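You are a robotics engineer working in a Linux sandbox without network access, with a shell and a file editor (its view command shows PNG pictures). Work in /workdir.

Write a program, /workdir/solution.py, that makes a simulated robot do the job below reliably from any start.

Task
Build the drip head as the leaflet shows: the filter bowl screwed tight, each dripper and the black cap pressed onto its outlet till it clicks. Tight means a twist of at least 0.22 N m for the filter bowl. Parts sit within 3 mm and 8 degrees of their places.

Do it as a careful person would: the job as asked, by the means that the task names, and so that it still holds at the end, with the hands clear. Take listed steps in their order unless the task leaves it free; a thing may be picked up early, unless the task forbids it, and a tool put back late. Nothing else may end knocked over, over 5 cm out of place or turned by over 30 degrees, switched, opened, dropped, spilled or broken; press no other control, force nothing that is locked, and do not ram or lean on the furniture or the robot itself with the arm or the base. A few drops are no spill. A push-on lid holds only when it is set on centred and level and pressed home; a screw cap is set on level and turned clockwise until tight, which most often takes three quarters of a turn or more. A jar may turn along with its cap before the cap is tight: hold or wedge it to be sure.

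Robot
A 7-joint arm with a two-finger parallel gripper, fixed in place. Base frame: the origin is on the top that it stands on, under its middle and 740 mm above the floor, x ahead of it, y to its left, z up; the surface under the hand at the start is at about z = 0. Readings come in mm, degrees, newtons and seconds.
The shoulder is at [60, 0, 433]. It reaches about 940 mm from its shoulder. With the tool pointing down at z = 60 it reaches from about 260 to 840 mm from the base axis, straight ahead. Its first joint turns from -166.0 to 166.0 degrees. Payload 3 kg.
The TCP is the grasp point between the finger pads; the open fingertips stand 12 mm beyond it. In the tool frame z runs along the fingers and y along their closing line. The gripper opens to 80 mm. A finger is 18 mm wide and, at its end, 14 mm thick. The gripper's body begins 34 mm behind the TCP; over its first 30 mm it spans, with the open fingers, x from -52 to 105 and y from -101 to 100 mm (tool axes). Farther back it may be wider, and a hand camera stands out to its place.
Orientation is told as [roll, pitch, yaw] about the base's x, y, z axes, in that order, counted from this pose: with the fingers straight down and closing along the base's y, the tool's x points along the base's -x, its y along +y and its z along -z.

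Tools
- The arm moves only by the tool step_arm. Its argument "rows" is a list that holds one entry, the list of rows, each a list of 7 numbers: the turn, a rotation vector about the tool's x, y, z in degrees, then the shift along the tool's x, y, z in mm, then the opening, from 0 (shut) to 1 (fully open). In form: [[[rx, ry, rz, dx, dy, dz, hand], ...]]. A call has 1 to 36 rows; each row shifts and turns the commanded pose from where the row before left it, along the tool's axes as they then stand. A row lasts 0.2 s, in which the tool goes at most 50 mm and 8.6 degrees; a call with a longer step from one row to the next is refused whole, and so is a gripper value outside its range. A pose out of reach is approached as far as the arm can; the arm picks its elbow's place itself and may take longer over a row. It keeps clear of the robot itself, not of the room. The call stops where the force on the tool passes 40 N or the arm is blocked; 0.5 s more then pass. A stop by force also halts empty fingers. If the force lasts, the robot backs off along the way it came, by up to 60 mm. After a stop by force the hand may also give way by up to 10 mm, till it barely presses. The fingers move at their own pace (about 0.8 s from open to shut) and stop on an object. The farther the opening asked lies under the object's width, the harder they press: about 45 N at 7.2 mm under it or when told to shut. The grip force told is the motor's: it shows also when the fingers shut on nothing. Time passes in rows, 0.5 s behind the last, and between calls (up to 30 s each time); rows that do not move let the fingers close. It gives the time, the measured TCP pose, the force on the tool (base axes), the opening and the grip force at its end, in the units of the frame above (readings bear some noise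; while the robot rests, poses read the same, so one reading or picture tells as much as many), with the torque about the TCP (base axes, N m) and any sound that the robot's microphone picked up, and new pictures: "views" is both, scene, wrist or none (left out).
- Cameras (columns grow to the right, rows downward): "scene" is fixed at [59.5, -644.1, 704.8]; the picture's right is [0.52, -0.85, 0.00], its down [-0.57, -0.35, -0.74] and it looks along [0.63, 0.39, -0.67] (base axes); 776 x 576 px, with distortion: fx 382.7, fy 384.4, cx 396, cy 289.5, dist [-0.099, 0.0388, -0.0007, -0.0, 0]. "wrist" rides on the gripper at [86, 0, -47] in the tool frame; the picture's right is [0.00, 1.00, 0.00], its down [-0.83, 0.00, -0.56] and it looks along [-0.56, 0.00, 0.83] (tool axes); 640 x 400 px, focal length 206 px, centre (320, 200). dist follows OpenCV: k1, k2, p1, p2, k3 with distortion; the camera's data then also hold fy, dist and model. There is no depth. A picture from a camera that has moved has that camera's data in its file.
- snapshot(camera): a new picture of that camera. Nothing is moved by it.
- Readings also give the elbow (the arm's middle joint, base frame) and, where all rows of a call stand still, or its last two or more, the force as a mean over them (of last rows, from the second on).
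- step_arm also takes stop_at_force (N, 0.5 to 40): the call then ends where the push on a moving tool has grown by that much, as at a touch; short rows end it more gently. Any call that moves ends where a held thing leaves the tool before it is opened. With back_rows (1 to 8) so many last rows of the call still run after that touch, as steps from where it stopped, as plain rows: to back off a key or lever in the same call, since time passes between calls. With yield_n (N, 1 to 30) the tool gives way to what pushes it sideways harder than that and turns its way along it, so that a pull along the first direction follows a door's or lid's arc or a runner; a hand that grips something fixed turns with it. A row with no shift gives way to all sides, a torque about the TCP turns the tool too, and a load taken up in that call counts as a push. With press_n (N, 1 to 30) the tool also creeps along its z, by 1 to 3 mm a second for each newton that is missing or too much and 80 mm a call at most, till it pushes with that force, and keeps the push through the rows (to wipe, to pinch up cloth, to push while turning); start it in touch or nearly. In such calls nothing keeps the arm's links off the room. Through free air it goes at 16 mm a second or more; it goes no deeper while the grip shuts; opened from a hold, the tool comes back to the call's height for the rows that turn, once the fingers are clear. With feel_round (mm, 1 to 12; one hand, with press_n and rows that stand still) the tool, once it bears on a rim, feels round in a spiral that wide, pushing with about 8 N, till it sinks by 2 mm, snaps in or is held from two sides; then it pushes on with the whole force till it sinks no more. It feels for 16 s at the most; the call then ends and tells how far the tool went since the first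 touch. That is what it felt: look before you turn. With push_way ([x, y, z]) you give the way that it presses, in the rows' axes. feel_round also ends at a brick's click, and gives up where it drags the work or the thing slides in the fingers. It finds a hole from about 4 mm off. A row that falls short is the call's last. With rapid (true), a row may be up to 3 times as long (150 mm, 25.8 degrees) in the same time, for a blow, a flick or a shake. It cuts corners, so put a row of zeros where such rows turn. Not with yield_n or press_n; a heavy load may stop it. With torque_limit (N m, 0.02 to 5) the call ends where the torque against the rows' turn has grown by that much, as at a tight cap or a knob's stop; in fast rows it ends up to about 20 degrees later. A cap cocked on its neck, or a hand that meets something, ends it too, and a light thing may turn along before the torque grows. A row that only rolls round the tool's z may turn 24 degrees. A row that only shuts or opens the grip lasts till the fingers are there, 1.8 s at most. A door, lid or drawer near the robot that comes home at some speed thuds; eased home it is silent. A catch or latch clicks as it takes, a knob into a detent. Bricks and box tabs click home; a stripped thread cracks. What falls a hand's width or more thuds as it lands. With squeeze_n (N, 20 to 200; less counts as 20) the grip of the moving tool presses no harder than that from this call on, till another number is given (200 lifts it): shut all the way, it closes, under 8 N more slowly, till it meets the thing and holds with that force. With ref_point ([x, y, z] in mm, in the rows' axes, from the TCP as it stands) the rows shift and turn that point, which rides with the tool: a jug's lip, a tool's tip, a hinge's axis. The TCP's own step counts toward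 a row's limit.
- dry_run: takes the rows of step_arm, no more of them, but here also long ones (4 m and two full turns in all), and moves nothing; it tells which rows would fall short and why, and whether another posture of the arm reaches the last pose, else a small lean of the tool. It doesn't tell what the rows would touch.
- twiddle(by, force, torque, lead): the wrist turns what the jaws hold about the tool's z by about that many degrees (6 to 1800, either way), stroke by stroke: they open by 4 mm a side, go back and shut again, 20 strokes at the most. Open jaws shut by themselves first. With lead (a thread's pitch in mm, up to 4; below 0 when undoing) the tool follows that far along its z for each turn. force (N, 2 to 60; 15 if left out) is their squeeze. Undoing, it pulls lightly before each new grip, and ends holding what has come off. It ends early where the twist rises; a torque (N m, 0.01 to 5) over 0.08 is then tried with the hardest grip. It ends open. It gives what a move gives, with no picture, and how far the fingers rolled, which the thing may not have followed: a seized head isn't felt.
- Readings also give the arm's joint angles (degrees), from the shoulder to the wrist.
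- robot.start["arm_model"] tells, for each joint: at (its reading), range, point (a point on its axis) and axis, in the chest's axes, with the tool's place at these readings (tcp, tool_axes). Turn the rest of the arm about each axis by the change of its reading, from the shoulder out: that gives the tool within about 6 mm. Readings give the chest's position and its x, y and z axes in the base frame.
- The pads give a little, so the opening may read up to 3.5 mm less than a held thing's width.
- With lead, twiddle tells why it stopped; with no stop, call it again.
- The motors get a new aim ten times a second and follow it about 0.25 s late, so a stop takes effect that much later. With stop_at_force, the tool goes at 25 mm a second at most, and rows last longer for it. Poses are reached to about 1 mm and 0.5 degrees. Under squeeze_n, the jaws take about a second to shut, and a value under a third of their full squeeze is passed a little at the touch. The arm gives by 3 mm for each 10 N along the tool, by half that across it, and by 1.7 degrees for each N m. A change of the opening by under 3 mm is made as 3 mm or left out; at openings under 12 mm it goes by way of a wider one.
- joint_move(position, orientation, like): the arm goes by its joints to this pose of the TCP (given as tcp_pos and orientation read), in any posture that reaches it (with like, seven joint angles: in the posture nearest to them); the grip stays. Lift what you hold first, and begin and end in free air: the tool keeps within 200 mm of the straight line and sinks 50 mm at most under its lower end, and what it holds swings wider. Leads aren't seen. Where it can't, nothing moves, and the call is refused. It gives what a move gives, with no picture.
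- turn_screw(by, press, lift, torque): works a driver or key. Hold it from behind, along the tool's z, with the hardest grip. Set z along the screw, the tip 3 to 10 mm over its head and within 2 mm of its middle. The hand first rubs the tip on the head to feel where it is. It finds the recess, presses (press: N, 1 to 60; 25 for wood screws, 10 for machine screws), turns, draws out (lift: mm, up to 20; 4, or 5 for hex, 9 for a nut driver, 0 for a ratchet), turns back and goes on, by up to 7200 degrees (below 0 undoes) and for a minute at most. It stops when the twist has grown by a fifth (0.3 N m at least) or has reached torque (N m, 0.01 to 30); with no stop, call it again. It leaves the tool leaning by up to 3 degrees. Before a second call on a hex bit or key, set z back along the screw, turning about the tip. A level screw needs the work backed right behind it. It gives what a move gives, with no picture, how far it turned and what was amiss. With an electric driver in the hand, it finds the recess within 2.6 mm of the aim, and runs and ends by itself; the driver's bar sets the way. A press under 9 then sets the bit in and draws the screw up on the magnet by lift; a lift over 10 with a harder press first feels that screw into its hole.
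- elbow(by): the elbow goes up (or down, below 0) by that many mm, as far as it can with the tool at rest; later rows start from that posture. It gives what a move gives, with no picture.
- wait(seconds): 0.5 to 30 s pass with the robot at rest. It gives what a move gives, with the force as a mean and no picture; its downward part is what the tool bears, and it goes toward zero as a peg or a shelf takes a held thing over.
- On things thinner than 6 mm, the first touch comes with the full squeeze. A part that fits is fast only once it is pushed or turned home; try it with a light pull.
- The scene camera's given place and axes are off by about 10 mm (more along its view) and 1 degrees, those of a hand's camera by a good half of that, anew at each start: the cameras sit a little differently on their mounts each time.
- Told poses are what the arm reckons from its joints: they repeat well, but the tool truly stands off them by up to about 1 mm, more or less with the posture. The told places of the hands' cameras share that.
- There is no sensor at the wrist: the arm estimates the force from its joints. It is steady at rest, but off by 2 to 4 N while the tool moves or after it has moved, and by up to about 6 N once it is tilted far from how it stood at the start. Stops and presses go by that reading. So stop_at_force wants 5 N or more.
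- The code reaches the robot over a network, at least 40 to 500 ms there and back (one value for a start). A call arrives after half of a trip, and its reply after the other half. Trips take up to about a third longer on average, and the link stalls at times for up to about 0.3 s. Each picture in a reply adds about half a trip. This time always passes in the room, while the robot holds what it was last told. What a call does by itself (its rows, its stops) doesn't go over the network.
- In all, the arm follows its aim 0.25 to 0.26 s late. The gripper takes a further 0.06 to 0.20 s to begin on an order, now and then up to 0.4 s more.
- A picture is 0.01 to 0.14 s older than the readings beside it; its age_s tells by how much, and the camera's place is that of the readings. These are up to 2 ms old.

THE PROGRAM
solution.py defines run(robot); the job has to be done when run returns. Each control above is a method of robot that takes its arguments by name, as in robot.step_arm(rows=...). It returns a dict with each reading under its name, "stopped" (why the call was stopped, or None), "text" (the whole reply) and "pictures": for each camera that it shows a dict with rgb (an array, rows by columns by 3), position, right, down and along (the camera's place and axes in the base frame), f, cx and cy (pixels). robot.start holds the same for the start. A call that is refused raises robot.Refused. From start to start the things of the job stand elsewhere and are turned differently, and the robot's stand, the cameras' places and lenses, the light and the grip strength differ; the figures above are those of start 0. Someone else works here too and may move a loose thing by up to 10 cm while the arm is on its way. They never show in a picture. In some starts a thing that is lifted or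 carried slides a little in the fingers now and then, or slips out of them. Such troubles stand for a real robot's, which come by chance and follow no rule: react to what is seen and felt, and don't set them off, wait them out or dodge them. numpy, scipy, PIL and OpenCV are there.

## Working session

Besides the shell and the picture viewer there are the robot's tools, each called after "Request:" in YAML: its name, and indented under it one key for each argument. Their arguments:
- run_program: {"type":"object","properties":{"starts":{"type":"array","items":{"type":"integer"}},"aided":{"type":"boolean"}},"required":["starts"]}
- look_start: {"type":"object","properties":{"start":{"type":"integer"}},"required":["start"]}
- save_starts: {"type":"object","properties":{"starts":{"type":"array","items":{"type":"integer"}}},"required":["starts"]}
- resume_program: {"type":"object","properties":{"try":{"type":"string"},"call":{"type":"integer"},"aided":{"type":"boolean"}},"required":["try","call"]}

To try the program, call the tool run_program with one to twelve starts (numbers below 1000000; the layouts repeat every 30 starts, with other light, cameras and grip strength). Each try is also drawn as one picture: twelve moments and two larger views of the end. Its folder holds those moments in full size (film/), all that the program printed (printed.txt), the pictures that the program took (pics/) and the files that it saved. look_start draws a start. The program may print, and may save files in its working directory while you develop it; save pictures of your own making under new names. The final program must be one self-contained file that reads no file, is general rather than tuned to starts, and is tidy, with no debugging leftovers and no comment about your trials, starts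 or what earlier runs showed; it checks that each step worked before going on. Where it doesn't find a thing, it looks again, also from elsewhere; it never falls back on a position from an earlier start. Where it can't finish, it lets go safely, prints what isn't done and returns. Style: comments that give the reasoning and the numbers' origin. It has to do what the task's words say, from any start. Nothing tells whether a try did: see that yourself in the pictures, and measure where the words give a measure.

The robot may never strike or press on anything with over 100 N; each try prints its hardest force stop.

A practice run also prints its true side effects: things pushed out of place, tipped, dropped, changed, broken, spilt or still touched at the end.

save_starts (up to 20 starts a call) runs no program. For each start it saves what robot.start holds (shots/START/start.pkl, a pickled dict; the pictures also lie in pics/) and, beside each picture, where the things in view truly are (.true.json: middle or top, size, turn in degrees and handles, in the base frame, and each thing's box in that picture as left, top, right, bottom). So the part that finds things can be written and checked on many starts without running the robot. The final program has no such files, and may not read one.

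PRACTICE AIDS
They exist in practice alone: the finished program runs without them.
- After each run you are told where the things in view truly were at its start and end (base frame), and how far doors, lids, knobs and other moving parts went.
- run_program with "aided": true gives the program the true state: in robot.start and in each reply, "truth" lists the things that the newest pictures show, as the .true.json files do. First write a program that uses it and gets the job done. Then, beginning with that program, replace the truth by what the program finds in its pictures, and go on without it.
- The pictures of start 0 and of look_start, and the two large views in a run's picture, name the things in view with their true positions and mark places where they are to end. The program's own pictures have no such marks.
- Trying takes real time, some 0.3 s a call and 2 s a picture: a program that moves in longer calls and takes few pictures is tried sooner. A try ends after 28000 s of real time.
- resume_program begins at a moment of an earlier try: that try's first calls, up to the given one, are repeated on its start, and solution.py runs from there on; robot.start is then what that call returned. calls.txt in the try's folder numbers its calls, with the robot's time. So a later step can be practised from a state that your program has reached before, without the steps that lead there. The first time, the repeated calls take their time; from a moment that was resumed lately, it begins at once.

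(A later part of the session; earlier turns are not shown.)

```bash
cd /workdir && cat src/e_plan.py
```

```text
# ---------------------------------------------------------------------------------------------- planning

def width(kind):
    """The width of a part where it is gripped. The soft gasket stays round only if taken by its wall."""
    radius = SHAPES[kind][1 if kind == "bowl" else 0][0]
    return radius - GASKET_BORE if kind == "gasket" else 2 * radius


def lowest_tcp(tilt):
    """The height at which a tilted hand, by its fingertips, camera or clamp, comes to 1 mm off the bench."""
    t = np.radians(tilt)
    corners = np.array([(-9, FINGERTIP), (9, FINGERTIP), (-52, -45), (95, -48), (105, -62)])
    return 1.0 + np.max([z * np.cos(t) - x * np.sin(t) for x, z in corners], axis=0)


def yaws_at(point, step=15.0):
    """The hand's yaws that the last joint allows at a place."""
    return bearing(point - SHOULDER) + np.arange(-105.0, 200.0, step)


def poses_at(point, yaws, tilts):
    turns = grid(yaws, tilts)
    return np.hstack([np.tile(point, (len(turns), 1)), turns])


def in_tool(part, pose):
    """The part in the frame of the tool that grips it there."""
    axes = tool_axes(pose)
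    return Part(part.kind, (part.foot - pose[:3]) @ axes, part.axis @ axes)


def in_base(held, pose):
    axes = tool_axes(pose)
    return Part(held.kind, axes @ held.foot + pose[:3], axes @ held.axis)


def part_spheres(part):
    points = np.vstack(part.rims(10) + [part.middle + circle(part.axis, 10) * part.shape[0][0]])
    return np.column_stack([points, np.zeros(len(points))])


def effort(start, goals):
    """A rough measure of the way between poses, in mm."""
    change = abs(goals - start)
    return np.linalg.norm(change[..., :3], axis=-1) + 2 * change[..., 3] + 2 * change[..., 4]


def penalty(room):
    """Costs rise steeply as the room shrinks; under 1.5 mm, the error of the model, a pose is ruled out."""
    return np.where(room > 1.5, (200 / np.clip(room, 1.5, 20) - 10) * [0.4, 1, 1, 0.6], np.inf).sum(axis=-1)


def cheapest(costs, extra, batch=150, most=3000):
    """The index and the total of the cheapest candidate. `extra(indices)` gives the costs that take long
    to compute; they are asked for only while they can matter."""
    order = np.argsort(costs)[:most]
    best, least = None, np.inf
    for indices in (order[start:start + batch] for start in range(0, len(order), batch)):
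        if costs[indices[0]] >= least - 1:
            break
        totals = costs[indices] + extra(indices)
        if totals.min() < least:
            best, least = indices[totals.argmin()], totals.min()
    return best, least


def line(start, goal, step=20.0):
    return np.linspace(start, goal, int(effort(start, goal) / step) + 2)


def find_route(bench, start, goal, gap, ignore=None, held=None):
    """Waypoints from one free pose to another: straight up, across, straight down. The hand turns either
    on the way or at one place of it. Low routes come first, as a part that slips then falls least."""
    x = bench.manifold.to_local((start[:3] + goal[:3]) / 2)[0]
    open_bench = bench.manifold.to_base([np.clip(x, -50, 300), -90, 0])
    ways = [[start, goal]]
    for place, keep in itertools.product((start[:3], goal[:3], (start[:3] + goal[:3]) / 2, open_bench), (1, 0)):
        ways.append([start, *(np.array([*place, end[3], end[4] * keep]) for end in (start, goal)), goal])
    routes = [(way, max(start[2], goal[2]) + lift) for way in ways for lift in (0, 20, 45, 80, 130, 200, 300)]
    routes = [np.array([start, *([*pose[:2], level, *pose[3:]] for pose in way), goal]) for way, level in routes]
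    routes.sort(key=lambda route: effort(route[:-1], route[1:]).sum() + (0 if held is None else 4) * route[1, 2])
    ends = bench.room(np.array([start, goal]), gap, ignore, held)
    best, most = None, 0.0
    for route in routes:
        poses = np.vstack([line(a, b) for a, b in zip(route, route[1:])])
        # Near its ends a route cannot have more room than they have.
        wanted = np.min([room - 1 + effort(end, poses)[:, None] / 12 for room, end in zip(ends, (start, goal))], axis=0)
        spare = (bench.room(poses, gap, ignore, held) - np.minimum(wanted, [16, 16, 16, 8])).min()
        if spare >= 0:
            return route[1:]
        if best is None or spare > most:
            best, most = route, spare
    if most < -10:
        raise Trouble("no clear route")
    return best[1:]


def find_lookout(bench, start, point, gap, distance, avoid=()):
    """A pose whose camera sees `point` from steeply above, past the fingers, and not from a place to avoid."""
    leans = [UP] + [unit(UP + heading(angle) * 0.4) for angle in np.arange(0.0, 360.0, 60.0)]
    eyes = np.array([point + lean * distance * farther for lean in leans for farther in (1.0, 1.3, 1.7)])
    poses = np.vstack([poses_at(eye, yaws_at(point, 30.0), (-15, 0, 15, 30)) for eye in eyes])
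    eyes, axes = poses[:, :3].copy(), tool_axes(poses)
    poses[:, :3] -= axes @ CAMERA_PLACE
    sight = unit(point - eyes)
    right, down, _ = np.einsum("ni,nij->jn", sight, axes @ CAMERA_AXES)
    screened = nearest(bench.fixtures() + bench.sheets(), point + (eyes - point)[:, None] * np.linspace(0.1, 1, 16)[:, None])
    costs = (effort(start, poses) / 40 + np.linalg.norm(eyes - point, axis=1) / 8 + 100 * (1 + sight[:, 2])
             + 20 * np.hypot(right, down + 0.2) + 40 * (screened.min(axis=1) < 12)
             + 100 * sum(np.linalg.norm(eyes - place, axis=1) < 60 for place in avoid))
    costs[(down < -0.6) | (down > 0.1)] = np.inf
    index, _ = cheapest(costs, lambda i: 2 * penalty(bench.room(poses[i], gap) - 10))
    if index is None:
        raise Trouble("no place to look from")
    return poses[index]


@dataclass
class Move:
    """One pick and one set-down."""
    grasp: np.ndarray
    gap: float
    put: np.ndarray
    cost: float
    mounts: bool = False


def openings(kind):
    """Openings for the approach with their costs: the wider, the more error is forgiven."""
    return [(width(kind) + (9 if kind == "gasket" else 14), 0.0), (width(kind) + 7, 12.0)]


def grasp_costs(bench, part, grasps, gaps=None):
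    """The cost of each grasp, and its best opening."""
    gaps = gaps or openings(part.kind)
    palm = HAND[:, :3] @ tool_axes(grasps).transpose(0, 2, 1) + grasps[:, None, :3]
    touching = nearest(part_solids(part), palm, HAND[:, 3]).min(axis=1, initial=PLENTY) < 3
    costs = np.array([penalty(bench.room(grasps, gap, part)) + np.where(touching, np.inf, cost) for gap, cost in gaps])
    return costs.min(axis=0), np.array([gap for gap, _ in gaps])[costs.argmin(axis=0)]


def grip_height(kind):
    """How far from its foot a part is gripped. The fingertips then stay off the manifold, and the palm,
    34 mm behind the TCP, off the part."""
    return {"gasket": FINGERTIP - 1.5, "screen": 46.0, "bowl": 54.0}.get(kind, 16.0)


def grips_round(kind, point, yaws, tilts):
    """Poses that hold an upright part whose axis passes through `point`."""
    poses = poses_at(point, yaws, tilts)
    if kind == "gasket":
        poses = np.vstack([poses, poses])
        sides = np.repeat([-1, 1], len(poses) // 2)[:, None]
        poses[:, :3] += sides * heading(poses[:, 3] + 90) * (GASKET_BORE + width(kind) / 2)
    return poses


def upright_grasps(bench, part):
    """Grasps of a part that stands on either end."""
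    height = part.middle[2] - part.grip_length / 2 + grip_height(part.kind)
    yaws, tilts = yaws_at(part.foot), (0, 10, -10, 20, -20, 30, -30, 40)
    if part.kind == "gasket":       # the fingers must fit between the rails
        yaws, tilts = yaws_at(part.foot, 5.0), (0, 6, 12, 20)
    grasps = grips_round(part.kind, [*part.middle[:2], height], yaws, tilts)
    grasps[:, 2] = np.maximum(height, lowest_tcp(grasps[:, 4]))
    return grasps[grasps[:, 2] < height + 3]


def plan_mount(bench, start, part, seat):
    """Takes an upright part to its seat, with the one tilt that suits both places best."""
    grasps = upright_grasps(bench, part)
    if part.kind == "bowl":         # it is screwed on about the fingers' axis
        grasps = grasps[grasps[:, 4] == 0]
    costs, gaps = grasp_costs(bench, part, grasps)
    puts = grips_round(part.kind, seat + UP * grip_height(part.kind), yaws_at(seat), np.unique(grasps[:, 4]))
    put_costs = penalty(bench.room(puts, width(part.kind) + 10, part) + [3, 0, 0, 0])
    put_costs -= np.min(put_costs, initial=1e3)
    sides = [((poses[:, :3] - foot) * heading(poses[:, 3] + 90)).sum(axis=1)
             for poses, foot in ((grasps, part.middle), (puts, seat))]
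    alike = (grasps[:, None, 4] == puts[:, 4]) & (abs(sides[0][:, None] - sides[1]) < 1)
    totals = ((costs + effort(start, grasps) / 100 + abs(grasps[:, 4]) * 0.4)[:, None] + put_costs
              + effort(grasps[:, None], puts) / 50 + np.where(alike, 0, np.inf))
    i, j = np.unravel_index(totals.argmin(), totals.shape)
    return Move(grasps[i], gaps[i], puts[j], totals[i, j], mounts=True)


def free_spots(bench, part):
    """Places to set a part down, with their costs: far from other things and from the bench's edge, in easy
    reach, and near where it is."""
    spots = bench.manifold.to_base(grid(range(-140, 420, 28), range(-225, -50, 25), (0,)))
    clear = np.full(len(spots), 100.0)
    for solid in bench.obstacles(part):
        clear = np.minimum(clear, solid.distance(spots + UP * 8) - part.shape[0][0])
    edge = bench.inside(spots) - part.shape[0][0]
    reach = np.hypot(*(spots - SHOULDER)[:, :2].T)
    costs = (np.maximum(60 - clear, 0) / 2 + np.maximum(90 - edge, 0) / 3 + np.maximum(reach - 660, 0) / 8
             + np.linalg.norm(spots - part.middle, axis=1) / 40)
    good = np.flatnonzero((clear > 20) & (edge > 35) & (reach < 745))
    good = good[np.argsort(costs[good])]
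    return spots[good], costs[good]


def set_down(held, spot, yaw, tilt):
    """The pose that sets the held part on the bench at `spot`, and the height from which it is left to fall."""
    pose = np.array([0, 0, 0, yaw, tilt], float)
    part = in_base(held, pose)
    pose[:3] = resting(part.kind, spot, part.axis).foot - part.foot
    fall = max(lowest_tcp(tilt) - pose[2], 0)
    return raised(pose, fall), fall


def plan_put(bench, part, grasp, tilts, spots, spot_costs, yaws=None):
    """The cheapest set-down among the spots for each (tilt, cost); `yaws` may name one yaw for each spot."""
    held = in_tool(part, grasp)
    puts, costs = [], []
    for tilt, cost in tilts:
        over_origin, fall = set_down(held, np.zeros(3), 0.0, tilt)
        if yaws is None:
            index, turn = grid(range(len(spots)), np.arange(-105.0, 200.0, 20.0)).T
            index = index.astype(int)
            yaw = bearing(spots[index] - SHOULDER) + turn
        else:
            index, yaw = np.tile(np.arange(len(spots)), 3), np.concatenate([yaws - 360, yaws, yaws + 360])
        place = spots[index] + heading(yaw) * over_origin[0] + heading(yaw + 90) * over_origin[1] + UP * over_origin[2]
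        puts.append(np.column_stack([place, yaw, np.full(len(yaw), tilt)]))
        costs.append(spot_costs[index] + cost + 3 * fall + effort(grasp, puts[-1]) / 60)
    puts, costs = np.vstack(puts), np.concatenate(costs)
    costs[arm_spheres(puts, tool_axes(puts))[2] < 5] = np.inf
    index, cost = cheapest(costs, lambda i: penalty(bench.room(puts[i], width(part.kind) + 10, part) - 2))
    return (None if index is None else puts[index]), cost


def lying_grasps(part, along, tilts, skews=(0.0,)):
    """Grasps of a lying part, `along` its axis from the foot, with the jaws square to it but for a skew."""
    point = part.foot + part.axis * along
    yaws = (bearing(part.axis) + np.arange(-540.0, 541.0, 180.0)[:, None] + skews).ravel()
    grasps = poses_at(point, yaws[abs(yaws - bearing(point - SHOULDER) - 45) < 170], tilts)
    grasps[:, 2] = np.maximum(point[2], lowest_tcp(grasps[:, 4]))
    return grasps[grasps[:, 2] < point[2] + 7]


def raising_grasps(part):
    """Grasps with the wrist leaning over the part's top end, from which it can be turned upright."""
    grasps = lying_grasps(part, grip_height(part.kind) + 0.5, (35, 40, 45, 50, -34, -40))
    return grasps[heading(grasps[:, 3]) @ part.axis * grasps[:, 4] > 0]


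def turned_tilts(part, grasp, goal):
    """Tilts that bring the part's axis to within 20 degrees of the elevation `goal`, with their costs; a part
    that leans less than that settles by itself. A tall one tips over sooner."""
    tilts = np.arange(-54.0, 53.0, 2.0)
    axis = tool_axes(poses_at(np.zeros(3), [0.0], tilts)) @ in_tool(part, grasp).axis
    lean = abs(np.degrees(np.arcsin(np.clip(axis[:, 2], -1, 1))) - goal) * part.grip_length / width(part.kind)
    costs = lean * 0.7 + np.maximum(tilts - 46, 0) + 3 * np.maximum(lowest_tcp(tilts) - grip_height(part.kind), 0)
    return [(tilts[i], lean[i] * 0.7) for i in np.argsort(costs)[:5:2] if lean[i] < 20]


def plan_turn(bench, start, part, grasps, goal):
    """Picks a part and sets it down with its axis at the elevation `goal`."""
    best = Move(None, 0, None, np.inf)
    spots, spot_costs = free_spots(bench, part)
    if len(grasps) and len(spots):
        costs, gaps = grasp_costs(bench, part, grasps)
        costs = costs + effort(start, grasps) / 100
        for i in np.argsort(costs)[:5]:
            tilts = turned_tilts(part, grasps[i], goal)
            if tilts and costs[i] < best.cost:
                put, cost = plan_put(bench, part, grasps[i], tilts, spots[:40], spot_costs[:40])
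                if costs[i] + cost < best.cost:
                    best = Move(grasps[i], gaps[i], put, costs[i] + cost)
    return best


def plan_shift(bench, start, part):
    """Carries a part that is cramped, far away or badly turned to where the next move will be easy."""
    best = Move(None, 0, None, np.inf)
    spots, spot_costs = free_spots(bench, part)
    yaws = None
    if abs(part.axis[2]) > 0.5:
        grasps = upright_grasps(bench, part)
        costs, gaps = grasp_costs(bench, part, grasps)
    else:
        # Jaws that come askew turn the part square or take it by its ends; either serves to move it.
        skews = (0.0,) if part.grip_length > 30 else (0.0, -15.0, 15.0, -30.0, 30.0, 90.0, 75.0, 105.0, 45.0, -45.0)
        along = part.grip_length / 2 + 2
        grasps = lying_grasps(part, along, (0, 10, -10, 20, -20, 30, -30, 38, 45), skews)
        skew = abs(wrap(2 * (grasps[:, 3] - bearing(part.axis))) / 2)
        costs, gaps = grasp_costs(bench, part, grasps)
        askew = skew > 20
        if askew.any():
            costs[askew], gaps[askew] = grasp_costs(bench, part, grasps[askew], [(46.0, 0.0), (40.0, 12.0)])
        costs += np.interp(skew, (0, 15, 30, 45, 75, 90), (0, 12, 40, 80, 60, 50))
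        spots, spot_costs, yaws = raising_places(bench, part, spots[:30], spot_costs[:30])
    costs = costs + effort(start, grasps) / 100 + abs(grasps[:, 4]) * 0.2
    for i in np.argsort(costs)[:4]:
        if costs[i] < best.cost and len(spots):
            turn = None if yaws is None else wrap(yaws + 90 * np.round((grasps[i, 3] - bearing(part.axis)) / 90))
            put, cost = plan_put(bench, part, grasps[i], [(grasps[i, 4], 0.0)], spots, spot_costs, turn)
            if costs[i] + cost < best.cost:
                best = Move(grasps[i], gaps[i], put, costs[i] + cost)
    return best


def raising_places(bench, part, spots, spot_costs):
    """Spots and headings at which a lying part can be taken to raise it, even if it ends 10 degrees off."""
    headings = np.arange(0.0, 360.0, 10.0)
    places, costs = [], []
    for spot, spot_cost in zip(spots, spot_costs):
        yaws = bearing(spot - SHOULDER) + 45 + wrap(headings - bearing(spot - SHOULDER) - 45)
        grasps = poses_at(spot + UP * max(part.middle[2], lowest_tcp(45.0)), yaws, (45,))
        grasps[:, :3] += heading(yaws) * (grip_height(part.kind) - part.grip_length / 2)
        room = bench.room(grasps, width(part.kind) + 14, part)
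        cost = penalty(np.min([room, np.roll(room, 1), np.roll(room, -1)], axis=0) - 3) + spot_cost
        places += [(*spot, angle) for angle in headings[np.isfinite(cost)]]
        costs += list(cost[np.isfinite(cost)])
    places = np.reshape(places, (-1, 4))
    return places[:, :3], np.array(costs), places[:, 3]


def plan_move(bench, start, part, seat, shifts):
    """The next move for a part. A detour counts as 35, and more with each one already made."""
    if part.upright:
        move = plan_mount(bench, start, part, seat)
    elif part.axis[2] < -0.5:
        move = plan_turn(bench, start, part, upright_grasps(bench, part), 0.0)
    else:
        move = plan_turn(bench, start, part, raising_grasps(part), 90.0)
    detour = 35.0 * (1 + 2 * shifts)
    if move.cost > detour + 15:
        shift = plan_shift(bench, start, part)
        if shift.cost + detour < move.cost:
            move = shift
    if not np.isfinite(move.cost):
        raise Trouble(f"no way to take the {part.kind} part")
    return move
```

```bash
cd /workdir && cat src/f_arm.py src/g_job.py
```

```text
# ------------------------------------------------------------------------------------------------ motion

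STILL = [0.0] * 6


class Arm:
    """Moves the tool through poses [x, y, z, yaw, tilt]. The yaw is not wrapped, so that it tells how far
    the last joint is wound."""

    def __init__(self, robot):
        self.robot = robot
        self.opening = 80.0
        self.note(robot.start)

    def note(self, reply):
        self.reply = reply
        self.axes = Rotation.from_euler("xyz", reply["orientation"], degrees=True).as_matrix() * [-1, 1, -1]
        tcp = np.array(reply["tcp_pos"], float)
        near = bearing(tcp - SHOULDER) - reply["joint angles"][6]
        yaw = near + wrap(bearing(self.axes[:, 1]) - 90 - near)
        self.pose = np.array([*tcp, yaw, np.degrees(np.arcsin(self.axes[2, 0]))])
        self.gap = reply["finger_gap"]
        self.force = np.array(reply["ft_force"], float)
        return reply

    def rows(self, waypoints, step):
        """Rows of at most `step` mm and 7 degrees, with a pause at each corner, as the arm lags 0.25 s."""
        rows, pose, place, axes = [], self.pose, self.pose[:3], self.axes
        for goal in waypoints:
            change = goal - pose
            count = int(max(np.linalg.norm(change[:3]) / step, abs(change[3:]).sum() / 7) + 0.999)
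            if rows and effort(pose, goal) > 1:
                rows.append(STILL)
            for target in np.linspace(pose, goal, count + 1)[1:] if effort(pose, goal) > 1 or not rows else []:
                turn = Rotation.from_matrix(axes.T @ tool_axes(target)).as_rotvec(degrees=True)
                rows.append([*turn, *((target[:3] - place) @ axes)])
                pose, place, axes = target, target[:3], tool_axes(target)
        return rows or [STILL]

    def run(self, rows, **options):
        rows = [[float(value) for value in (*row, self.opening / 80)] for row in rows]
        for start in range(0, len(rows), 36):
            if self.note(self.robot.step_arm(rows=[rows[start:start + 36]], **options))["stopped"]:
                break
        return self.reply

    def move(self, *waypoints, step=40.0):
        """A move through free air; anything that cuts it short is trouble."""
        self.run(self.rows(waypoints, step) + [STILL] * 2)
        if self.reply["stopped"] or effort(self.pose, waypoints[-1]) > 15:
            raise Trouble(f"the move ended early: {self.reply['stopped']}")

    def lift(self, by):
        """Straight up, from a touch or a press."""
        self.run(self.rows([raised(self.pose, by)], 25.0) + [STILL])

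    def settle(self, goal, within=0.6):
        """Each move misses by a few tenths of a millimetre at random; shifts again till it is close."""
        for _ in range(6):
            if np.linalg.norm(goal[:3] - self.pose[:3]) < within:
                break
            self.run([[0, 0, 0, *((goal[:3] - self.pose[:3]) @ self.axes * 0.8)], STILL])

    def feel(self, goal, force, step=5.0):
        """Moves slowly towards `goal`; tells whether something stopped it."""
        return bool(self.run(self.rows([goal], step), stop_at_force=force)["stopped"])

    def grip(self, opening, **options):
        self.opening = float(np.clip(opening, 0, 80))
        self.run([STILL], **options)

    def raise_elbow(self):
        """Turning the hand swings the elbow aside; the model of the arm has it at the top."""
        left = unit(np.cross(UP, self.pose[:3] - HAND_LENGTH * self.axes[:, 2] - SHOULDER))
        if abs((self.reply["elbow"] - SHOULDER) @ left) > 70:
            self.note(self.robot.elbow(by=100))


# ----------------------------------------------------------------------------------------------- the job

class Job:
    SAFE_HEIGHT = 450.0     # over the leaflets and the sign board

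    def __init__(self, robot):
        self.robot, self.arm, self.lens = robot, Arm(robot), Lens()
        self.bench = self.order = self.held = None

    def view(self):
        return View(self.robot.snapshot(camera="wrist")["pictures"]["wrist"], self.arm.gap, self.lens)

    def look(self):
        view = self.view()
        self.bench.observe(view)
        self.bench.carve([view])
        return view

    def travel(self, goal, ignore=None):
        held = None if self.held is None else part_spheres(self.held)
        route = find_route(self.bench, self.arm.pose, goal, max(self.arm.gap, self.arm.opening), ignore, held)
        self.arm.move(*route, step=40.0 if held is None else 30.0)
        self.arm.raise_elbow()

    # --- getting to know the bench

    def view_from_above(self, place, yaw):
        turn = bearing(place - SHOULDER) + 45
        self.arm.move(np.array([*place[:2], self.SAFE_HEIGHT, turn + wrap(yaw - turn), 15.0]))
        return self.view()

    def find_bench(self):
        """Sweeps along the bench, looking down and back, till the manifold and its leaflet are found."""
        self.arm.move(raised(self.arm.pose, max(self.SAFE_HEIGHT - self.arm.pose[2], 0)))
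        for radius, angle in itertools.product((660, 560, 740), (30, 0, 60, -30, 90)):
            views = [self.view_from_above(heading(float(angle)) * radius, angle + 180.0)]
            manifold, agreed = find_manifold(views[0])
            if agreed < 120:
                continue
            for x, turn in ((110, 90), (300, 60), (0, 60)):
                views.append(self.view_from_above(manifold.to_base([x, -50, 0]), manifold.yaw + turn))
                again, agreed = find_manifold(views[-1])
                if x == 110 and agreed > 200:
                    views, manifold = views[1:], again
                manifold, agreed = fit_manifold(views, manifold, (6, 4, 3, 2), True)
            for view in views:
                view.develop()
            leaflets = find_leaflets(views, manifold)
            if agreed > 170 * len(views) and leaflets:
                self.lens.gains = paper_gains(views[0], leaflets[0])
                self.bench = Bench(manifold, leaflets)
                return views
        raise Trouble("the manifold and its leaflet were not found")

    def survey(self):
        """Views from all round tell the camera's mount apart from the manifold's place."""
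        views, bench = self.find_bench(), self.bench
        stations = ((115, -45, 225, 90, -30), (270, -70, 170, 90, 10), (20, -70, 170, 90, 10), (110, -30, 140, 0, 10),
                    (40, -30, 130, -90, 25), (220, -30, 130, -90, 25), (120, -40, 150, -160, 10))
        for x, y, z, turn, tilt in stations:
            place = bench.manifold.to_base([x, y, z])
            middle = bearing(place - SHOULDER) + 45
            pose = np.array([*place, middle + wrap(bench.manifold.yaw + turn - middle), tilt])
            options = np.array([pose + [*(bench.manifold.axes[:, 1] * -back + UP * up), swing, 0]
                                for back, up, swing in itertools.product((0, 40), (0, 40, 100), (0, 25, -25, 50))])
            costs = effort(pose, options) / 10 + penalty(bench.room(options, 80.0) - 10)
            if np.isfinite(costs.min()):
                self.travel(options[costs.argmin()])
                views.append(self.view())
                bench.manifold, _ = fit_manifold(views, bench.manifold, (4, 2), True)
        bench.manifold, _ = fit_manifold(views, bench.manifold, (2, 1.5), True)
        for view in views:
            view.develop()
        bench.leaflets = [fit_leaflet(views, leaflet, (4, 2))[0] for leaflet in bench.leaflets]
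        bench.find_outline(views)
        for view in views:
            bench.observe(view)
        bench.carve(views)
        bench.rails = [Solid.box(Frame(*part.foot[:2], bench.manifold.yaw), *rail) for part in bench.loose
                       if part.kind == "gasket" and part.foot[2] > 5 for rail in RAILS]
        self.order = self.read_order(views)

    def read_order(self, views):
        """The drawings are small, so only a close view from the front is trusted with their colours."""
        leaflet = self.bench.leaflets[0]
        panels = sheet_points(leaflet, -100.0, 78.0)
        for across, back in ((-100, 230), (-60, 200), (-130, 260), (-100, 300)):
            for view in sorted(views, key=lambda view: -pixels_per_mm(view, panels)):
                order = read_leaflet(view, leaflet) if pixels_per_mm(view, panels) > 0.6 else None
                if order and all(order.count(kind) == KIT[kind] for kind in order):
                    return order
            place = leaflet.to_base([across, -back + 86, 180])
            poses = poses_at(place, [yaw for yaw in yaws_at(place) if abs(wrap(yaw - leaflet.yaw - 90)) < 25], (-30, -15))
            self.travel(poses[penalty(self.bench.room(poses, self.arm.gap)).argmin()])
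            views = [self.view()]
        raise Trouble("the leaflet could not be read")

    # --- handling one part

    def locate(self, kind):
        """A loose part of that kind, as seen just now from close above. While none is known, the bench is
        searched from one end to the other."""
        tried = []
        sweep = itertools.cycle([(120, -130), (-110, -170), (340, -150), (110, 40), (-110, 0), (330, 30)])
        for _ in range(14):
            known = [part for part in self.bench.loose if part.kind == kind]
            if known:
                point, distance = max(known, key=trust).middle, 170.0
            else:
                point, distance = self.bench.manifold.to_base([*next(sweep), 0]), 240.0
            self.travel(find_lookout(self.bench, self.arm.pose, point, self.arm.gap, distance, tried))
            view = self.look()
            tried.append(view.place)
            for part in self.bench.loose:
                if (part.kind == kind and part.match > 0.65 and trust_in(view, part) > 0.75
                        and in_sight(view, part, view.fingers())):
                    return part
        raise Trouble(f"the {kind} part was not found")

    def pick(self, part, move):
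        self.arm.grip(move.gap)
        self.travel(raised(move.grasp, 45))
        view = self.view()
        hidden = view.fingers()
        now, _ = refine(view, part, shifted_on_bench, [2, 2, 5], hidden | self.bench.backdrop(view))
        match, _ = agreement(view, now, view.likeness(part.kind), np.float32(~hidden & ~self.bench.backdrop(view)))
        self.note("hover", fmt(part), fmt(now), round(match, 2))
        if match < 0.5:
            self.bench.observe(view)
            raise Trouble(f"the {part.kind} part has moved")
        grasp = move.grasp + [*(now.middle - part.middle), 0, 0]
        self.arm.move(raised(grasp, 22))
        if self.arm.feel(grasp, 10.0, 4.0):
            self.note("touched", self.arm.pose - grasp)
            if self.arm.pose[2] > grasp[2] + 3:
                raise Trouble(f"the hand met something over the {part.kind} part")
        self.arm.settle(grasp)
        self.arm.grip(0.0, squeeze_n=20.0 if part.kind in ("screen", "gasket") else 45.0)
        self.bench.loose.remove(part)
        self.held = in_tool(now, self.arm.pose)
        if not -5 < self.arm.gap - width(part.kind) < 3:
            raise Trouble(f"the {part.kind} part is not in the grip")
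        self.arm.lift(20)

    def release(self, lift=50.0):
        part, self.held = in_base(self.held, self.arm.pose), None
        self.arm.grip(width(part.kind) + 10)
        self.arm.lift(lift)
        return part

    def put(self, pose):
        self.travel(raised(pose, 20))
        self.view()
        self.arm.move(raised(pose, 8))
        self.arm.feel(raised(pose, -0.5), 7.0, 1.5)
        part = self.release()
        axis = UP if part.axis[2] > 0.7 else lying_axis(part.kind, bearing(part.axis))
        self.bench.loose.append(resting(part.kind, part.middle, axis))

    def pose_for(self, foot, yaw):
        """The pose with that yaw in which the held part stands upright with its foot there."""
        tilt = np.degrees(np.arctan2(self.held.axis[0], -self.held.axis[2]))
        pose = np.array([0, 0, 0, yaw, tilt])
        pose[:3] = foot - in_base(self.held, pose).foot
        return pose

    def look_at_hold(self):
        """Fits the held part in a picture: it may have turned or slid between the pads."""
        view = self.view()

        def moved(part, values):
            turn = Rotation.from_rotvec(view.tool_axes @ values[3:], degrees=True)
            return Part(part.kind, view.tcp + turn.apply(part.foot - view.tcp) + view.tool_axes @ values[:3],
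                        turn.apply(part.axis))

        spread = [1.5, 0.5, 1.0, 2, 3, 6] if self.held.kind == "gasket" else [0.5, 0.1, 0.7, 0.1, 1.5, 0.1]
        part, share = refine(view, in_base(self.held, self.arm.pose), moved, spread, view.fingers(2), (6, 4, 2, 1.5))
        self.note("hold", self.held.foot.round(1), self.held.axis.round(3), "->", in_tool(part, self.arm.pose).foot.round(1), in_tool(part, self.arm.pose).axis.round(3), round(share, 2))
        self.held = in_tool(part, self.arm.pose)
        return view

    def align(self, seat, yaw):
        """Brings the held part's foot to `seat`, a point in the manifold's frame. Part and manifold are fitted
        in the same picture, so the errors of camera and arm cancel."""
        for _ in range(3):
            view = self.look_at_hold()
            part = in_base(self.held, self.arm.pose)
            solids = [solid.corners() for other in self.bench.loose + self.bench.fitted for solid in part_solids(other)]
            frame, agreed = fit_manifold([view], self.bench.manifold, (3, 2), False, view.paint(solids + part.rims(), 2))
            goal = self.pose_for(frame.to_base(seat), yaw)
            self.note("align", (frame.origin - self.bench.manifold.origin).round(1), agreed, (goal - self.arm.pose).round(1))
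            if effort(self.arm.pose, goal) < 4:
                goal[3:] = self.arm.pose[3:]
                goal[:3] += frame.to_base(seat) - in_base(self.held, goal).foot
                self.arm.settle(goal, 0.45)
                return frame
            self.arm.move(goal)
        raise Trouble("the part does not stay put in the grip")

    def note(self, *words):
        self.robot.say(*words)
```

```bash
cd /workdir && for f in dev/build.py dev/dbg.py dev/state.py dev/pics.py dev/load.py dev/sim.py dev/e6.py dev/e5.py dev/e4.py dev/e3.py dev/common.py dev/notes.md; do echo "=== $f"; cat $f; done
```

```text
=== dev/build.py
"""python3 dev/build.py [extra.py ...]  -> solution.py (src/*.py plus optional throw-away tail)"""
import sys,glob
src=''.join(open(f).read() for f in sorted(glob.glob('/workdir/src/*.py')))
open('/workdir/solution.py','w').write(src+''.join('\n\n'+open(f).read() for f in sys.argv[1:]))
=== dev/dbg.py
import pickle, time, traceback
NAMES={'filter screen':'screen','rubber gasket':'gasket','filter bowl':'bowl','blanking cap':'black','blue dripper':'blue','red dripper':'red','green dripper':'green','yellow dripper':'yellow'}
class Spy:
    """logs every call"""
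    def __init__(s, robot):
        s.r=robot; s.start=robot.start; s.Refused=robot.Refused; s.n=0; s.marks={}; s.log=[]; s.f=open('log.txt','w'); s.last=robot.start; s.t0=time.process_time()
    def say(s,*a):
        print(*a,file=s.f,flush=True)
    def __getattr__(s,name):
        def call(**kw):
            s.n+=1
            o=getattr(s.r,name)(**kw)
            if name=='snapshot':
                s.log.append(dict(n=s.n,pic=o['pictures'][kw['camera']],cam=kw['camera'],truth=o.get('truth'),gap=s.last['finger_gap'],p=np.array(s.last['tcp_pos']),q=s.last['joint angles']))
                s.say(f'#{s.n} snap {len(s.log)-1}')
            elif name!='dry_run':
                s.last=o; k={a:b for a,b in kw.items() if a!='rows'}
                extra=[l for l in o['text'].split('\n') if not l.startswith(('clock','tcp_pos','orientation','ft_','finger_gap','grasp_f','joint','elbow','chest','truth'))]
                s.say(f'#{s.n} {name}',len(kw['rows'][0]) if 'rows' in kw else '',k or '',f"t{o['clock']}",o['tcp_pos'],o['orientation'],'F',o['ft_force'],'T',o['ft_torque'],'gap',o['finger_gap'],o['grasp_force'],'q',[round(x) for x in o['joint angles']],' | '.join(extra)[:400])
            return o
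        return call
    def mark(s,job,name):
        s.marks[name]=(s.n,state(job)); s.say('MARK',name,'call',s.n)
    def save(s,**k):
        k['marks']=s.marks
        pickle.dump(dict(log=s.log,**k),open('log.pkl','wb'))
def fmt(p):
    return f"{p.kind}({p.middle[0]:.1f},{p.middle[1]:.1f},{p.middle[2]:.1f}|{'up' if p.upright else 'down' if p.axis[2]<-.5 else round(bearing(p.axis))} m{p.match:.2f} c{p.clarity:.2f})"
def state(job):
    b=job.bench; fr=lambda f:(*f.origin[:2],f.yaw,f.origin[2]); pt=lambda p:(p.kind,p.foot,p.axis,p.match,p.clarity)
    return dict(mount=job.lens.mount,gains=job.lens.gains,manifold=fr(b.manifold),leaflets=[fr(l) for l in b.leaflets],loose=[pt(p) for p in b.loose],fitted=[pt(p) for p in b.fitted],outline=b.outline,cells=b.cells.astype('f4'),tally=np.int8(b.tally),order=job.order,pose=job.arm.pose,
        held=None if job.held is None else pt(job.held),rails=[(r.middle,r.axes,r.half) for r in b.rails],opening=job.arm.opening,reply={k:v for k,v in job.arm.reply.items() if k not in('pictures','truth','arm_model')})
def restore(spy):
    import base64,zlib
    n,st=pickle.loads(zlib.decompress(base64.b64decode(STATE))); spy.n=n
    if 'tcp_pos' not in spy.start: spy.start=spy.last=st['reply']
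    job=Job(spy)
    job.lens.mount=st['mount']; job.lens.gains=st['gains']
    b=job.bench=Bench(Frame(*st['manifold']),[Frame(*l) for l in st['leaflets']]); b.loose=[Part(*p) for p in st['loose']]; b.fitted=[Part(*p) for p in st['fitted']]
    b.outline=st['outline']; b.tally=np.int16(st.get('tally',np.zeros((2,len(b.LEVELS),*b.cells.shape[:2])))); b.cells=st['cells'].astype(float) if 'tally' in st else b.cells; b.carve([]); b.rails=[Solid(*r) for r in st['rails']]
    job.order=st['order']; job.held=st['held'] and Part(*st['held']); job.arm.opening=st['opening']
    return job
def ps(p): return '['+' '.join(f'{x:.1f}' for x in p)+']'

def bring(job,spy,kind,seat):
    shifts=0
    for i in range(5):
        part=job.locate(kind); mv=plan_move(job.bench,job.arm.pose,part,seat,shifts)
        spy.say('PLAN',fmt(part),ps(mv.grasp),mv.gap,ps(mv.put),round(mv.cost),mv.mounts)
        job.pick(part,mv)
        if mv.mounts: return mv
        shifts+=mv.put[4]==mv.grasp[4]
        job.put(mv.put)
def tell(job,spy,word):
    o=spy.snapshot(camera='wrist'); print([(t['centre'],t['tilt'],t['yaw']) for t in o['truth'] if word in t['name']],ps(job.arm.pose),job.arm.force,job.arm.reply['ft_torque'])
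=== dev/state.py
"""python3 dev/state.py RUN MARK -> dev/st.py (embedded state for resume)"""
import sys,pickle,base64,zlib
D=pickle.load(open(f'/workdir/runs/{sys.argv[1]}/log.pkl','rb'))
m=D['marks'][sys.argv[2]]
open('/workdir/dev/st.py','w').write('STATE=%r\n'%base64.b64encode(zlib.compress(pickle.dumps(m))))
print('call',m[0])
=== dev/pics.py
"""python3 dev/pics.py RUN i j k ... [z] : montage of logged pictures"""
import sys,pickle,cv2,numpy as np
D=pickle.load(open(f'/workdir/runs/{sys.argv[1]}/log.pkl','rb')); a=sys.argv[2:]; z='z' in a
ims=[]
for i in [int(x) for x in a if x!='z']:
    im=np.ascontiguousarray(D['log'][i]['pic']['rgb'][...,::-1])
    if z: im=cv2.resize(im[165:355,190:450],(520,380),interpolation=cv2.INTER_CUBIC)
    cv2.putText(im,str(i),(5,20),0,.7,(255,0,255),2); ims.append(im)
c=min(len(ims),4 if z and len(ims)>6 else 3 if z else 2)
while len(ims)%c: ims.append(0*ims[0])
cv2.imwrite('/workdir/dev/a.png',np.vstack([np.hstack(ims[i:i+c]) for i in range(0,len(ims),c)]))
=== dev/load.py
exec(open('/workdir/dev/common.py').read())
exec(open('/workdir/dev/dbg.py').read().split('class Spy')[0]); exec('def fmt'+open('/workdir/dev/dbg.py').read().split('def fmt')[1])
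def bench_of(st):
    b=Bench(Frame(*st['manifold']),[Frame(*l) for l in st['leaflets']]); b.loose=[Part(*p) for p in st['loose']]; b.fitted=[Part(*p) for p in st['fitted']]
    b.outline=st['outline']; b.tally=np.int16(st.get('tally',np.zeros((2,len(b.LEVELS),*b.cells.shape[:2])))); b.cells=st['cells'].astype(float) if 'tally' in st else b.cells; b.carve([]); b.rails=[Solid(*r) for r in st['rails']]
    lens=Lens(); lens.mount=st['mount']; lens.gains=st['gains']
    return b,lens
def load(run,mark=None):
    D=pickle.load(open(f'/workdir/runs/{run}/log.pkl','rb')); st=D['marks'][mark][1] if mark else list(D['marks'].values())[-1][1]
    return (D,st,*bench_of(st))
def plot(b,poses=(),gap=40,s=1.3):
    m=b.manifold; im=np.full((int(640*s),int(1000*s),3),255,np.uint8)
    def px(P): L=m.to_local(np.atleast_2d(P)); return np.int32(np.c_[(L[:,0]+300)*s,(330-L[:,1])*s])
    cv2.polylines(im,[px(np.c_[b.outline[:,0],np.zeros(len(b.outline))])],True,(0,150,200))
    for S,c in ((b.fixtures(),(90,90,90)),(b.sheets(),(200,200,200)),(b.clutter,(255,0,255)),(b.rails,(0,150,200))):
        for x in S: cv2.polylines(im,[cv2.convexHull(px(x.corners()))],True,c)
    for x in b.clutter: cv2.putText(im,f'{2*x.half[2]:.0f}',tuple(px(x.middle)[0]),0,.35,(255,0,255))
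    C=dict(red=(0,0,255),blue=(255,0,0),green=(0,180,0),yellow=(0,220,220),black=(0,0,0),bowl=(150,150,0),gasket=(0,100,255),screen=(120,120,120))
    for p in b.loose:
        for r in p.rims(): cv2.fillConvexPoly(im,cv2.convexHull(px(r)),C[p.kind])
    cv2.line(im,tuple(px(m.origin)[0]),tuple(px(SHOULDER)[0]),(0,200,0))
    for q in poses:
        for sp in np.vstack([finger_spheres(gap),HAND[:33]]): cv2.circle(im,tuple(px(tool_axes(q)@sp[:3]+q[:3])[0]),int(sp[3]*s)+1,(255,150,0))
    return im
=== dev/sim.py
"""offline planner check with perfect outcomes"""
exec(open('/workdir/dev/common.py').read())
import json
def layout(s):
    T={}
    for f in glob.glob(f'/workdir/shots/{s}/pics/*.true.json'):
        for t in json.load(open(f))['things']: T[(t['name'],*t['centre'])]=t
    T=list(T.values()); g=[t for t in T if t['name']=='rubber gasket'][0]
    m=Frame(*Frame(*g['centre'][:2],g['yaw']).to_base([146,189,0])[:2],g['yaw'])
    ls=[Frame(*Frame(*t['centre'][:2],t['yaw']).to_base([0,-96.5,0])[:2],t['yaw']) for t in T if t['name']=='leaflet']
    ls=[l for l in ls if m.to_local(l.origin)[0]<400] or [Frame(*m.to_base([60,95,0])[:2],m.yaw-8)]
    b=Bench(m,ls+[Frame(*m.to_base([635,111,0])[:2],m.yaw)])
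    b.loose=[true_part(t) for t in T if t['name'] in NAMES]
    b.outline=cv2.convexHull(np.float32(m.to_base(grid((-235,720),(-278,160),(0,)))[:,:2]))
    b.clutter=[Solid.box(m,*x) for x in (((405,-130,0),(425,-110,44)),((465,-130,0),(545,-108,20)),((425,-235,0),(600,-160,32)),((470,-50,0),(650,50,60)))]
    b.rails=[Solid.box(Frame(*g['centre'][:2],m.yaw),*r) for r in RAILS]
    return b
def pose_s(p): return '['+' '.join(f'{x:.0f}' for x in p)+']'
def simulate(s,verbose=False,b=None):
    b=b or layout(s); m=b.manifold; pose=np.array([*m.to_base([100,-60,200]),m.yaw+90,10]); out=[]; t0=time.time()
    steps=[('gasket',0,36),('screen',0,36),('bowl',0,40)]+[(k,x,36) for k,x in zip(('blue','red','black','yellow','red','green'),OUTLETS)]
    for k,x,z in steps:
        seat=m.to_base([x,0,z]); part=[p for p in b.loose if p.kind==k][0]; shifts=0; txt=k+':'
        for n in range(6):
            try:
                pose=find_lookout(b,pose,part.middle,80,170)
                mv=plan_move(b,pose,part,seat,shifts)
                h=in_tool(part,mv.grasp)
                r0=find_route(b,pose,raised(mv.grasp,50),mv.gap)
                b.loose.remove(part)
                r=find_route(b,raised(mv.grasp,20),raised(mv.put,25),width(k),None,part_spheres(h))
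            except Trouble as e:
                txt+=f' FAIL({e})'
                if part in b.loose: b.loose.remove(part)
                break
            new=in_base(h,mv.put); pose=raised(mv.put,50)
            kindm='M' if mv.mounts else 'S' if mv.put[4]==mv.grasp[4] else 'T'
            txt+=f' {kindm}{mv.cost:.0f}/{mv.grasp[4]:.0f}'+(f'>{mv.put[4]:.0f}' if kindm=='T' else '')+f'^{r[0][2]:.0f}'
            if verbose: print(k,kindm,round(mv.cost),pose_s(mv.grasp),mv.gap,b.room(mv.grasp,mv.gap).round(),pose_s(mv.put),b.room(mv.put,width(k)+8).round(),[pose_s(w) for w in r])
            if mv.mounts: b.fitted.append(Part(k,seat,UP)); break
            shifts+=kindm=='S'
            part=resting(k,new.middle,UP if new.axis[2]>.7 else lying_axis(k,bearing(new.axis))); b.loose.append(part)
        out.append(txt)
    print(s,' | '.join(out),f'{time.time()-t0:.0f}s',flush=True)
if __name__=='__main__':
    a=[int(x) for x in sys.argv[1:]]
    for s in a: simulate(s,len(a)==1)
=== dev/e6.py
def run(robot):
    spy=Spy(robot); job=restore(spy); arm=job.arm; m=job.bench.manifold
    try:
        arm.grip(62); arm.lift(50); job.held=None; job.bench.fitted.append(Part('bowl',m.to_base([0,0,40]),UP))
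        mv=bring(job,spy,'blue',m.to_base([75,0,DECK])); job.look_at_hold()
        job.travel(job.pose_for(m.to_base([75,0,BARB_TOP+12]),mv.put[3]))
        f=job.align([75,0,BARB_TOP+4],mv.put[3]); spy.mark(job,'hover'); tell(job,spy,'blue')
        arm.feel(raised(arm.pose,-20),6.,1.5); tell(job,spy,'blue'); print(f.to_local(in_base(job.held,arm.pose).foot))
        down=[float(x) for x in -UP@arm.axes]
        for force in (8.,14.,20.,26.):
            o=arm.run([STILL]*8,press_n=force,push_way=down); tell(job,spy,'blue')
            if 'click' in o['text']: print([k for k in o],o['text'][-300:]); break
    except Exception: print(traceback.format_exc()[-600:])
    spy.save(state=None)
=== dev/e5.py
def bring(job,spy,kind,seat):
    shifts=0
    for i in range(5):
        part=job.locate(kind); mv=plan_move(job.bench,job.arm.pose,part,seat,shifts)
        spy.say('PLAN',fmt(part),ps(mv.grasp),mv.gap,ps(mv.put),round(mv.cost),mv.mounts)
        job.pick(part,mv)
        if mv.mounts: return mv
        shifts+=mv.put[4]==mv.grasp[4]
        job.put(mv.put)
def run(robot):
    spy=Spy(robot); job=Job(spy); st=None
    try:
        job.survey(); st=state(job); spy.mark(job,'surveyed')
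        print(job.order,job.lens.mount.round(1),len(job.bench.leaflets),len(job.bench.clutter),round(time.process_time()-spy.t0))
        spy.say(*[fmt(p) for p in job.bench.loose])
        m=job.bench.manifold
        mv=bring(job,spy,'gasket',m.to_base([0,0,DECK])); job.view()
        job.travel(job.pose_for(m.to_base([0,0,NECK_TOP+10]),mv.put[3])); job.arm.settle(job.pose_for(m.to_base([0,0,NECK_TOP+10]),mv.put[3])); job.view(); spy.mark(job,'gasket_hover')
        job.arm.feel(job.pose_for(m.to_base([0,0,DECK+1]),mv.put[3]),7.,1.5); job.view()
        job.release(); job.view()
    except Exception: print(traceback.format_exc()[-600:])
    spy.save(state=st)
=== dev/e4.py
def run(robot):
    spy=Spy(robot); job=Job(spy); st=None
    try:
        job.survey(); st=state(job)
        print(job.order,job.lens.mount.round(1),len(job.bench.leaflets),len(job.bench.clutter),round(time.process_time()-spy.t0))
        spy.say(*[fmt(p) for p in job.bench.loose])
    except Exception: print(traceback.format_exc()[-600:])
    spy.save(state=st)
=== dev/e3.py
def run(robot):
    a = Arm(robot)
    a.go([a.p[0],a.p[1],460])
    az0=np.degrees(np.arctan2(a.p[1],a.p[0]))
    azs=[-15,15,45,70]
    if az0>25: azs=azs[::-1]
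    pol=lambda r,az,z:[r*np.cos(np.radians(az)),r*np.sin(np.radians(az)),z]
    a.go(pol(600,az0,460),(az0+90,0))
    for az in azs:
        a.go(pol(680,az,440),(az+180,15)); a.snap(tag='survey')
        if az in (15,45): a.go(pol(640,az,420),(az+180,-15)); a.snap(tag='leaf')
    a.save()
=== dev/common.py
import pickle,time,sys,glob,os
exec(''.join(open(f).read() for f in sorted(glob.glob('/workdir/src/*.py'))))
NAMES={'filter screen':'screen','rubber gasket':'gasket','filter bowl':'bowl','blanking cap':'black','blue dripper':'blue','red dripper':'red','green dripper':'green','yellow dripper':'yellow'}
def true_part(t):
    k=NAMES[t['name']]; c=np.array(t['centre'],float)
    if t['tilt']<10: ax=UP
    else: ax=lying_axis(k,t['yaw']+(0. if k=='bowl' else 180.))
    return Part(k,c-ax*SHAPES[k][-1][2]/2,ax)
def tile(v,p,size=300,like=True):
    px=v.project(np.vstack(p.rims())); c=(px.min(0)+px.max(0))/2; h=np.ptp(px,axis=0).max()*0.75+4; s=size/2/h
    M=np.float32([[s,0,size/2-s*c[0]],[0,s,size/2-s*c[1]]])
    a=cv2.warpAffine(np.ascontiguousarray(v.raw[...,::-1]),M,(size,size),flags=cv2.INTER_CUBIC)
    for e,_ in part_edges(v,p):
        for q in v.project(e[:,:3]): cv2.circle(a,tuple(np.int32((q-c)*s+size/2+.5)),1,(255,0,255),-1)
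    if not like: return a
    b=cv2.cvtColor(np.uint8(cv2.warpAffine(v.likeness(p.kind),M,(size,size))*255),cv2.COLOR_GRAY2BGR)
    return np.hstack([a,cv2.resize(b,(size//2,size))])
def sheet(ims,cols,out='/workdir/dev/a.png'):
    ims=list(ims)
    while len(ims)%cols: ims.append(np.zeros_like(ims[0]))
    cv2.imwrite(out,np.vstack([np.hstack(ims[i:i+cols]) for i in range(0,len(ims),cols)]))
=== dev/notes.md
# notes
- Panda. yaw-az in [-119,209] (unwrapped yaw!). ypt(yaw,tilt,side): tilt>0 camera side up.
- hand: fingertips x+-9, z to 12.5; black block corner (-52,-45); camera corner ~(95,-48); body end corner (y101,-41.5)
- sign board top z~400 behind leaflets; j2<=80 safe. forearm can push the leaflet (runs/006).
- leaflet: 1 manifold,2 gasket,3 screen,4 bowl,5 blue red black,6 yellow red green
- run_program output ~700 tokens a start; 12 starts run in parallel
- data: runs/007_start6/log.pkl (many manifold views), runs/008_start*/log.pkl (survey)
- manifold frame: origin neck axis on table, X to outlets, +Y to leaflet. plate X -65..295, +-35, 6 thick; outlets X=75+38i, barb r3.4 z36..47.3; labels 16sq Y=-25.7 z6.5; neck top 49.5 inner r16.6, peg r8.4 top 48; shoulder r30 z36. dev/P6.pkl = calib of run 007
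```

View /workdir/start0/pics/000_scene.png

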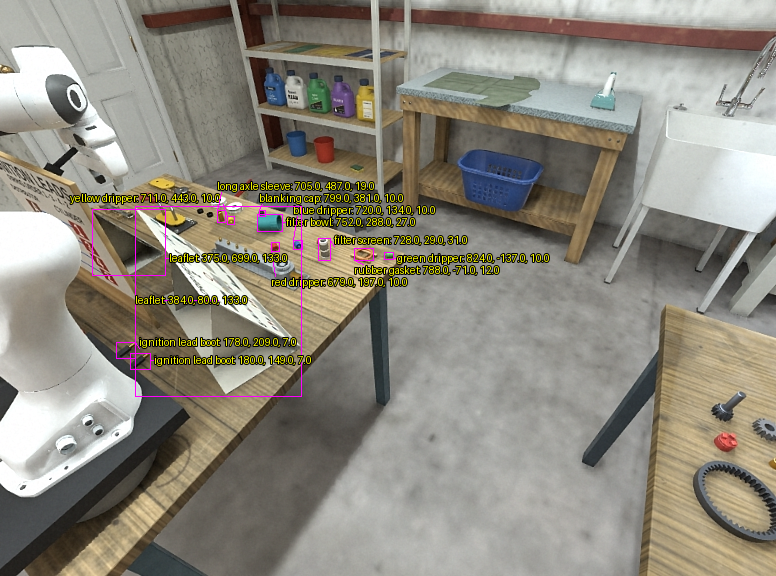

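```bash
cd /workdir && for r in 019 020; do echo "== $r"; cut -c1-330 runs/${r}_start2/log.txt | head -24; done
```

```text
== 019
#1 step_arm 2 {'press_n': 6.0, 'feel_round': 3.0} t141.8 [632.7, 45.6, 55.8] [-0.7, -0.6, -179.2] F [-1.3, -10.3, 10.5] T [0.0, 0.3, -0.1] gap 48.9 2.4 q [-13, 47, 15, 114, -26, 23, -158] mean force: [0.56, -0.75, 7.49] | the tool went since the first touch: [-3.1, -1.5, -8.6]
#2 snap 0
#3 step_arm 1  t144.1 [632.9, 52.2, 84.1] [0.0, -0.6, -178.8] F [1.9, 1.2, -0.4] T [0.01, 0.13, -0.04] gap 48.3 0.0 q [-13, 43, 16, 116, -26, 25, -158] 
#4 snap 1
== 020
#45 snap 0
hold [-2.2 25.1 12. ] [ 0.09   0.029 -0.995] -> [-2.  25.3 12. ] [ 0.092  0.018 -0.996] 0.62
align [-0.4 -1.1 -0.2] 124 [ 0.7 -0.5 -6.6  0.   0.7]
#46 step_arm 3  t111.2 [633.5, 73.0, 64.8] [0.1, 5.2, -175.2] F [-1.5, -0.6, 2.9] T [0.15, -0.13, 0.02] gap 6.3 20.6 q [-6, 45, 10, 118, -29, 15, -156] mean force: [-1.45, -0.67, 2.79]
#47 snap 1
hold [-2.  25.3 12. ] [ 0.092  0.018 -0.996] -> [-1.7 25.2 12. ] [ 0.098  0.014 -0.995] 0.61
align [-0.6 -0.8 -0. ] 116 [-0.1  0.1  0.2  0.   0.4]
#48 snap 2
#49 step_arm 1  t114.3 [633.5, 72.9, 64.8] [-0.3, 5.6, -175.2] F [-1.5, -0.4, 3.8] T [0.15, -0.1, -0.05] gap 16.2 0.0 q [-7, 45, 10, 118, -29, 14, -157] mean force: [-1.5, -0.42, 3.6]
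#50 snap 3
#51 step_arm 3  t116.8 [633.5, 72.4, 94.8] [0.1, 5.2, -175.2] F [0.6, 0.6, 1.1] T [0.09, 0.01, -0.18] gap 16.2 0.1 q [-7, 40, 12, 120, -26, 17, -159] mean force: [0.29, 0.14, 1.6]
#52 snap 4
MARK gasket_done call 52
```

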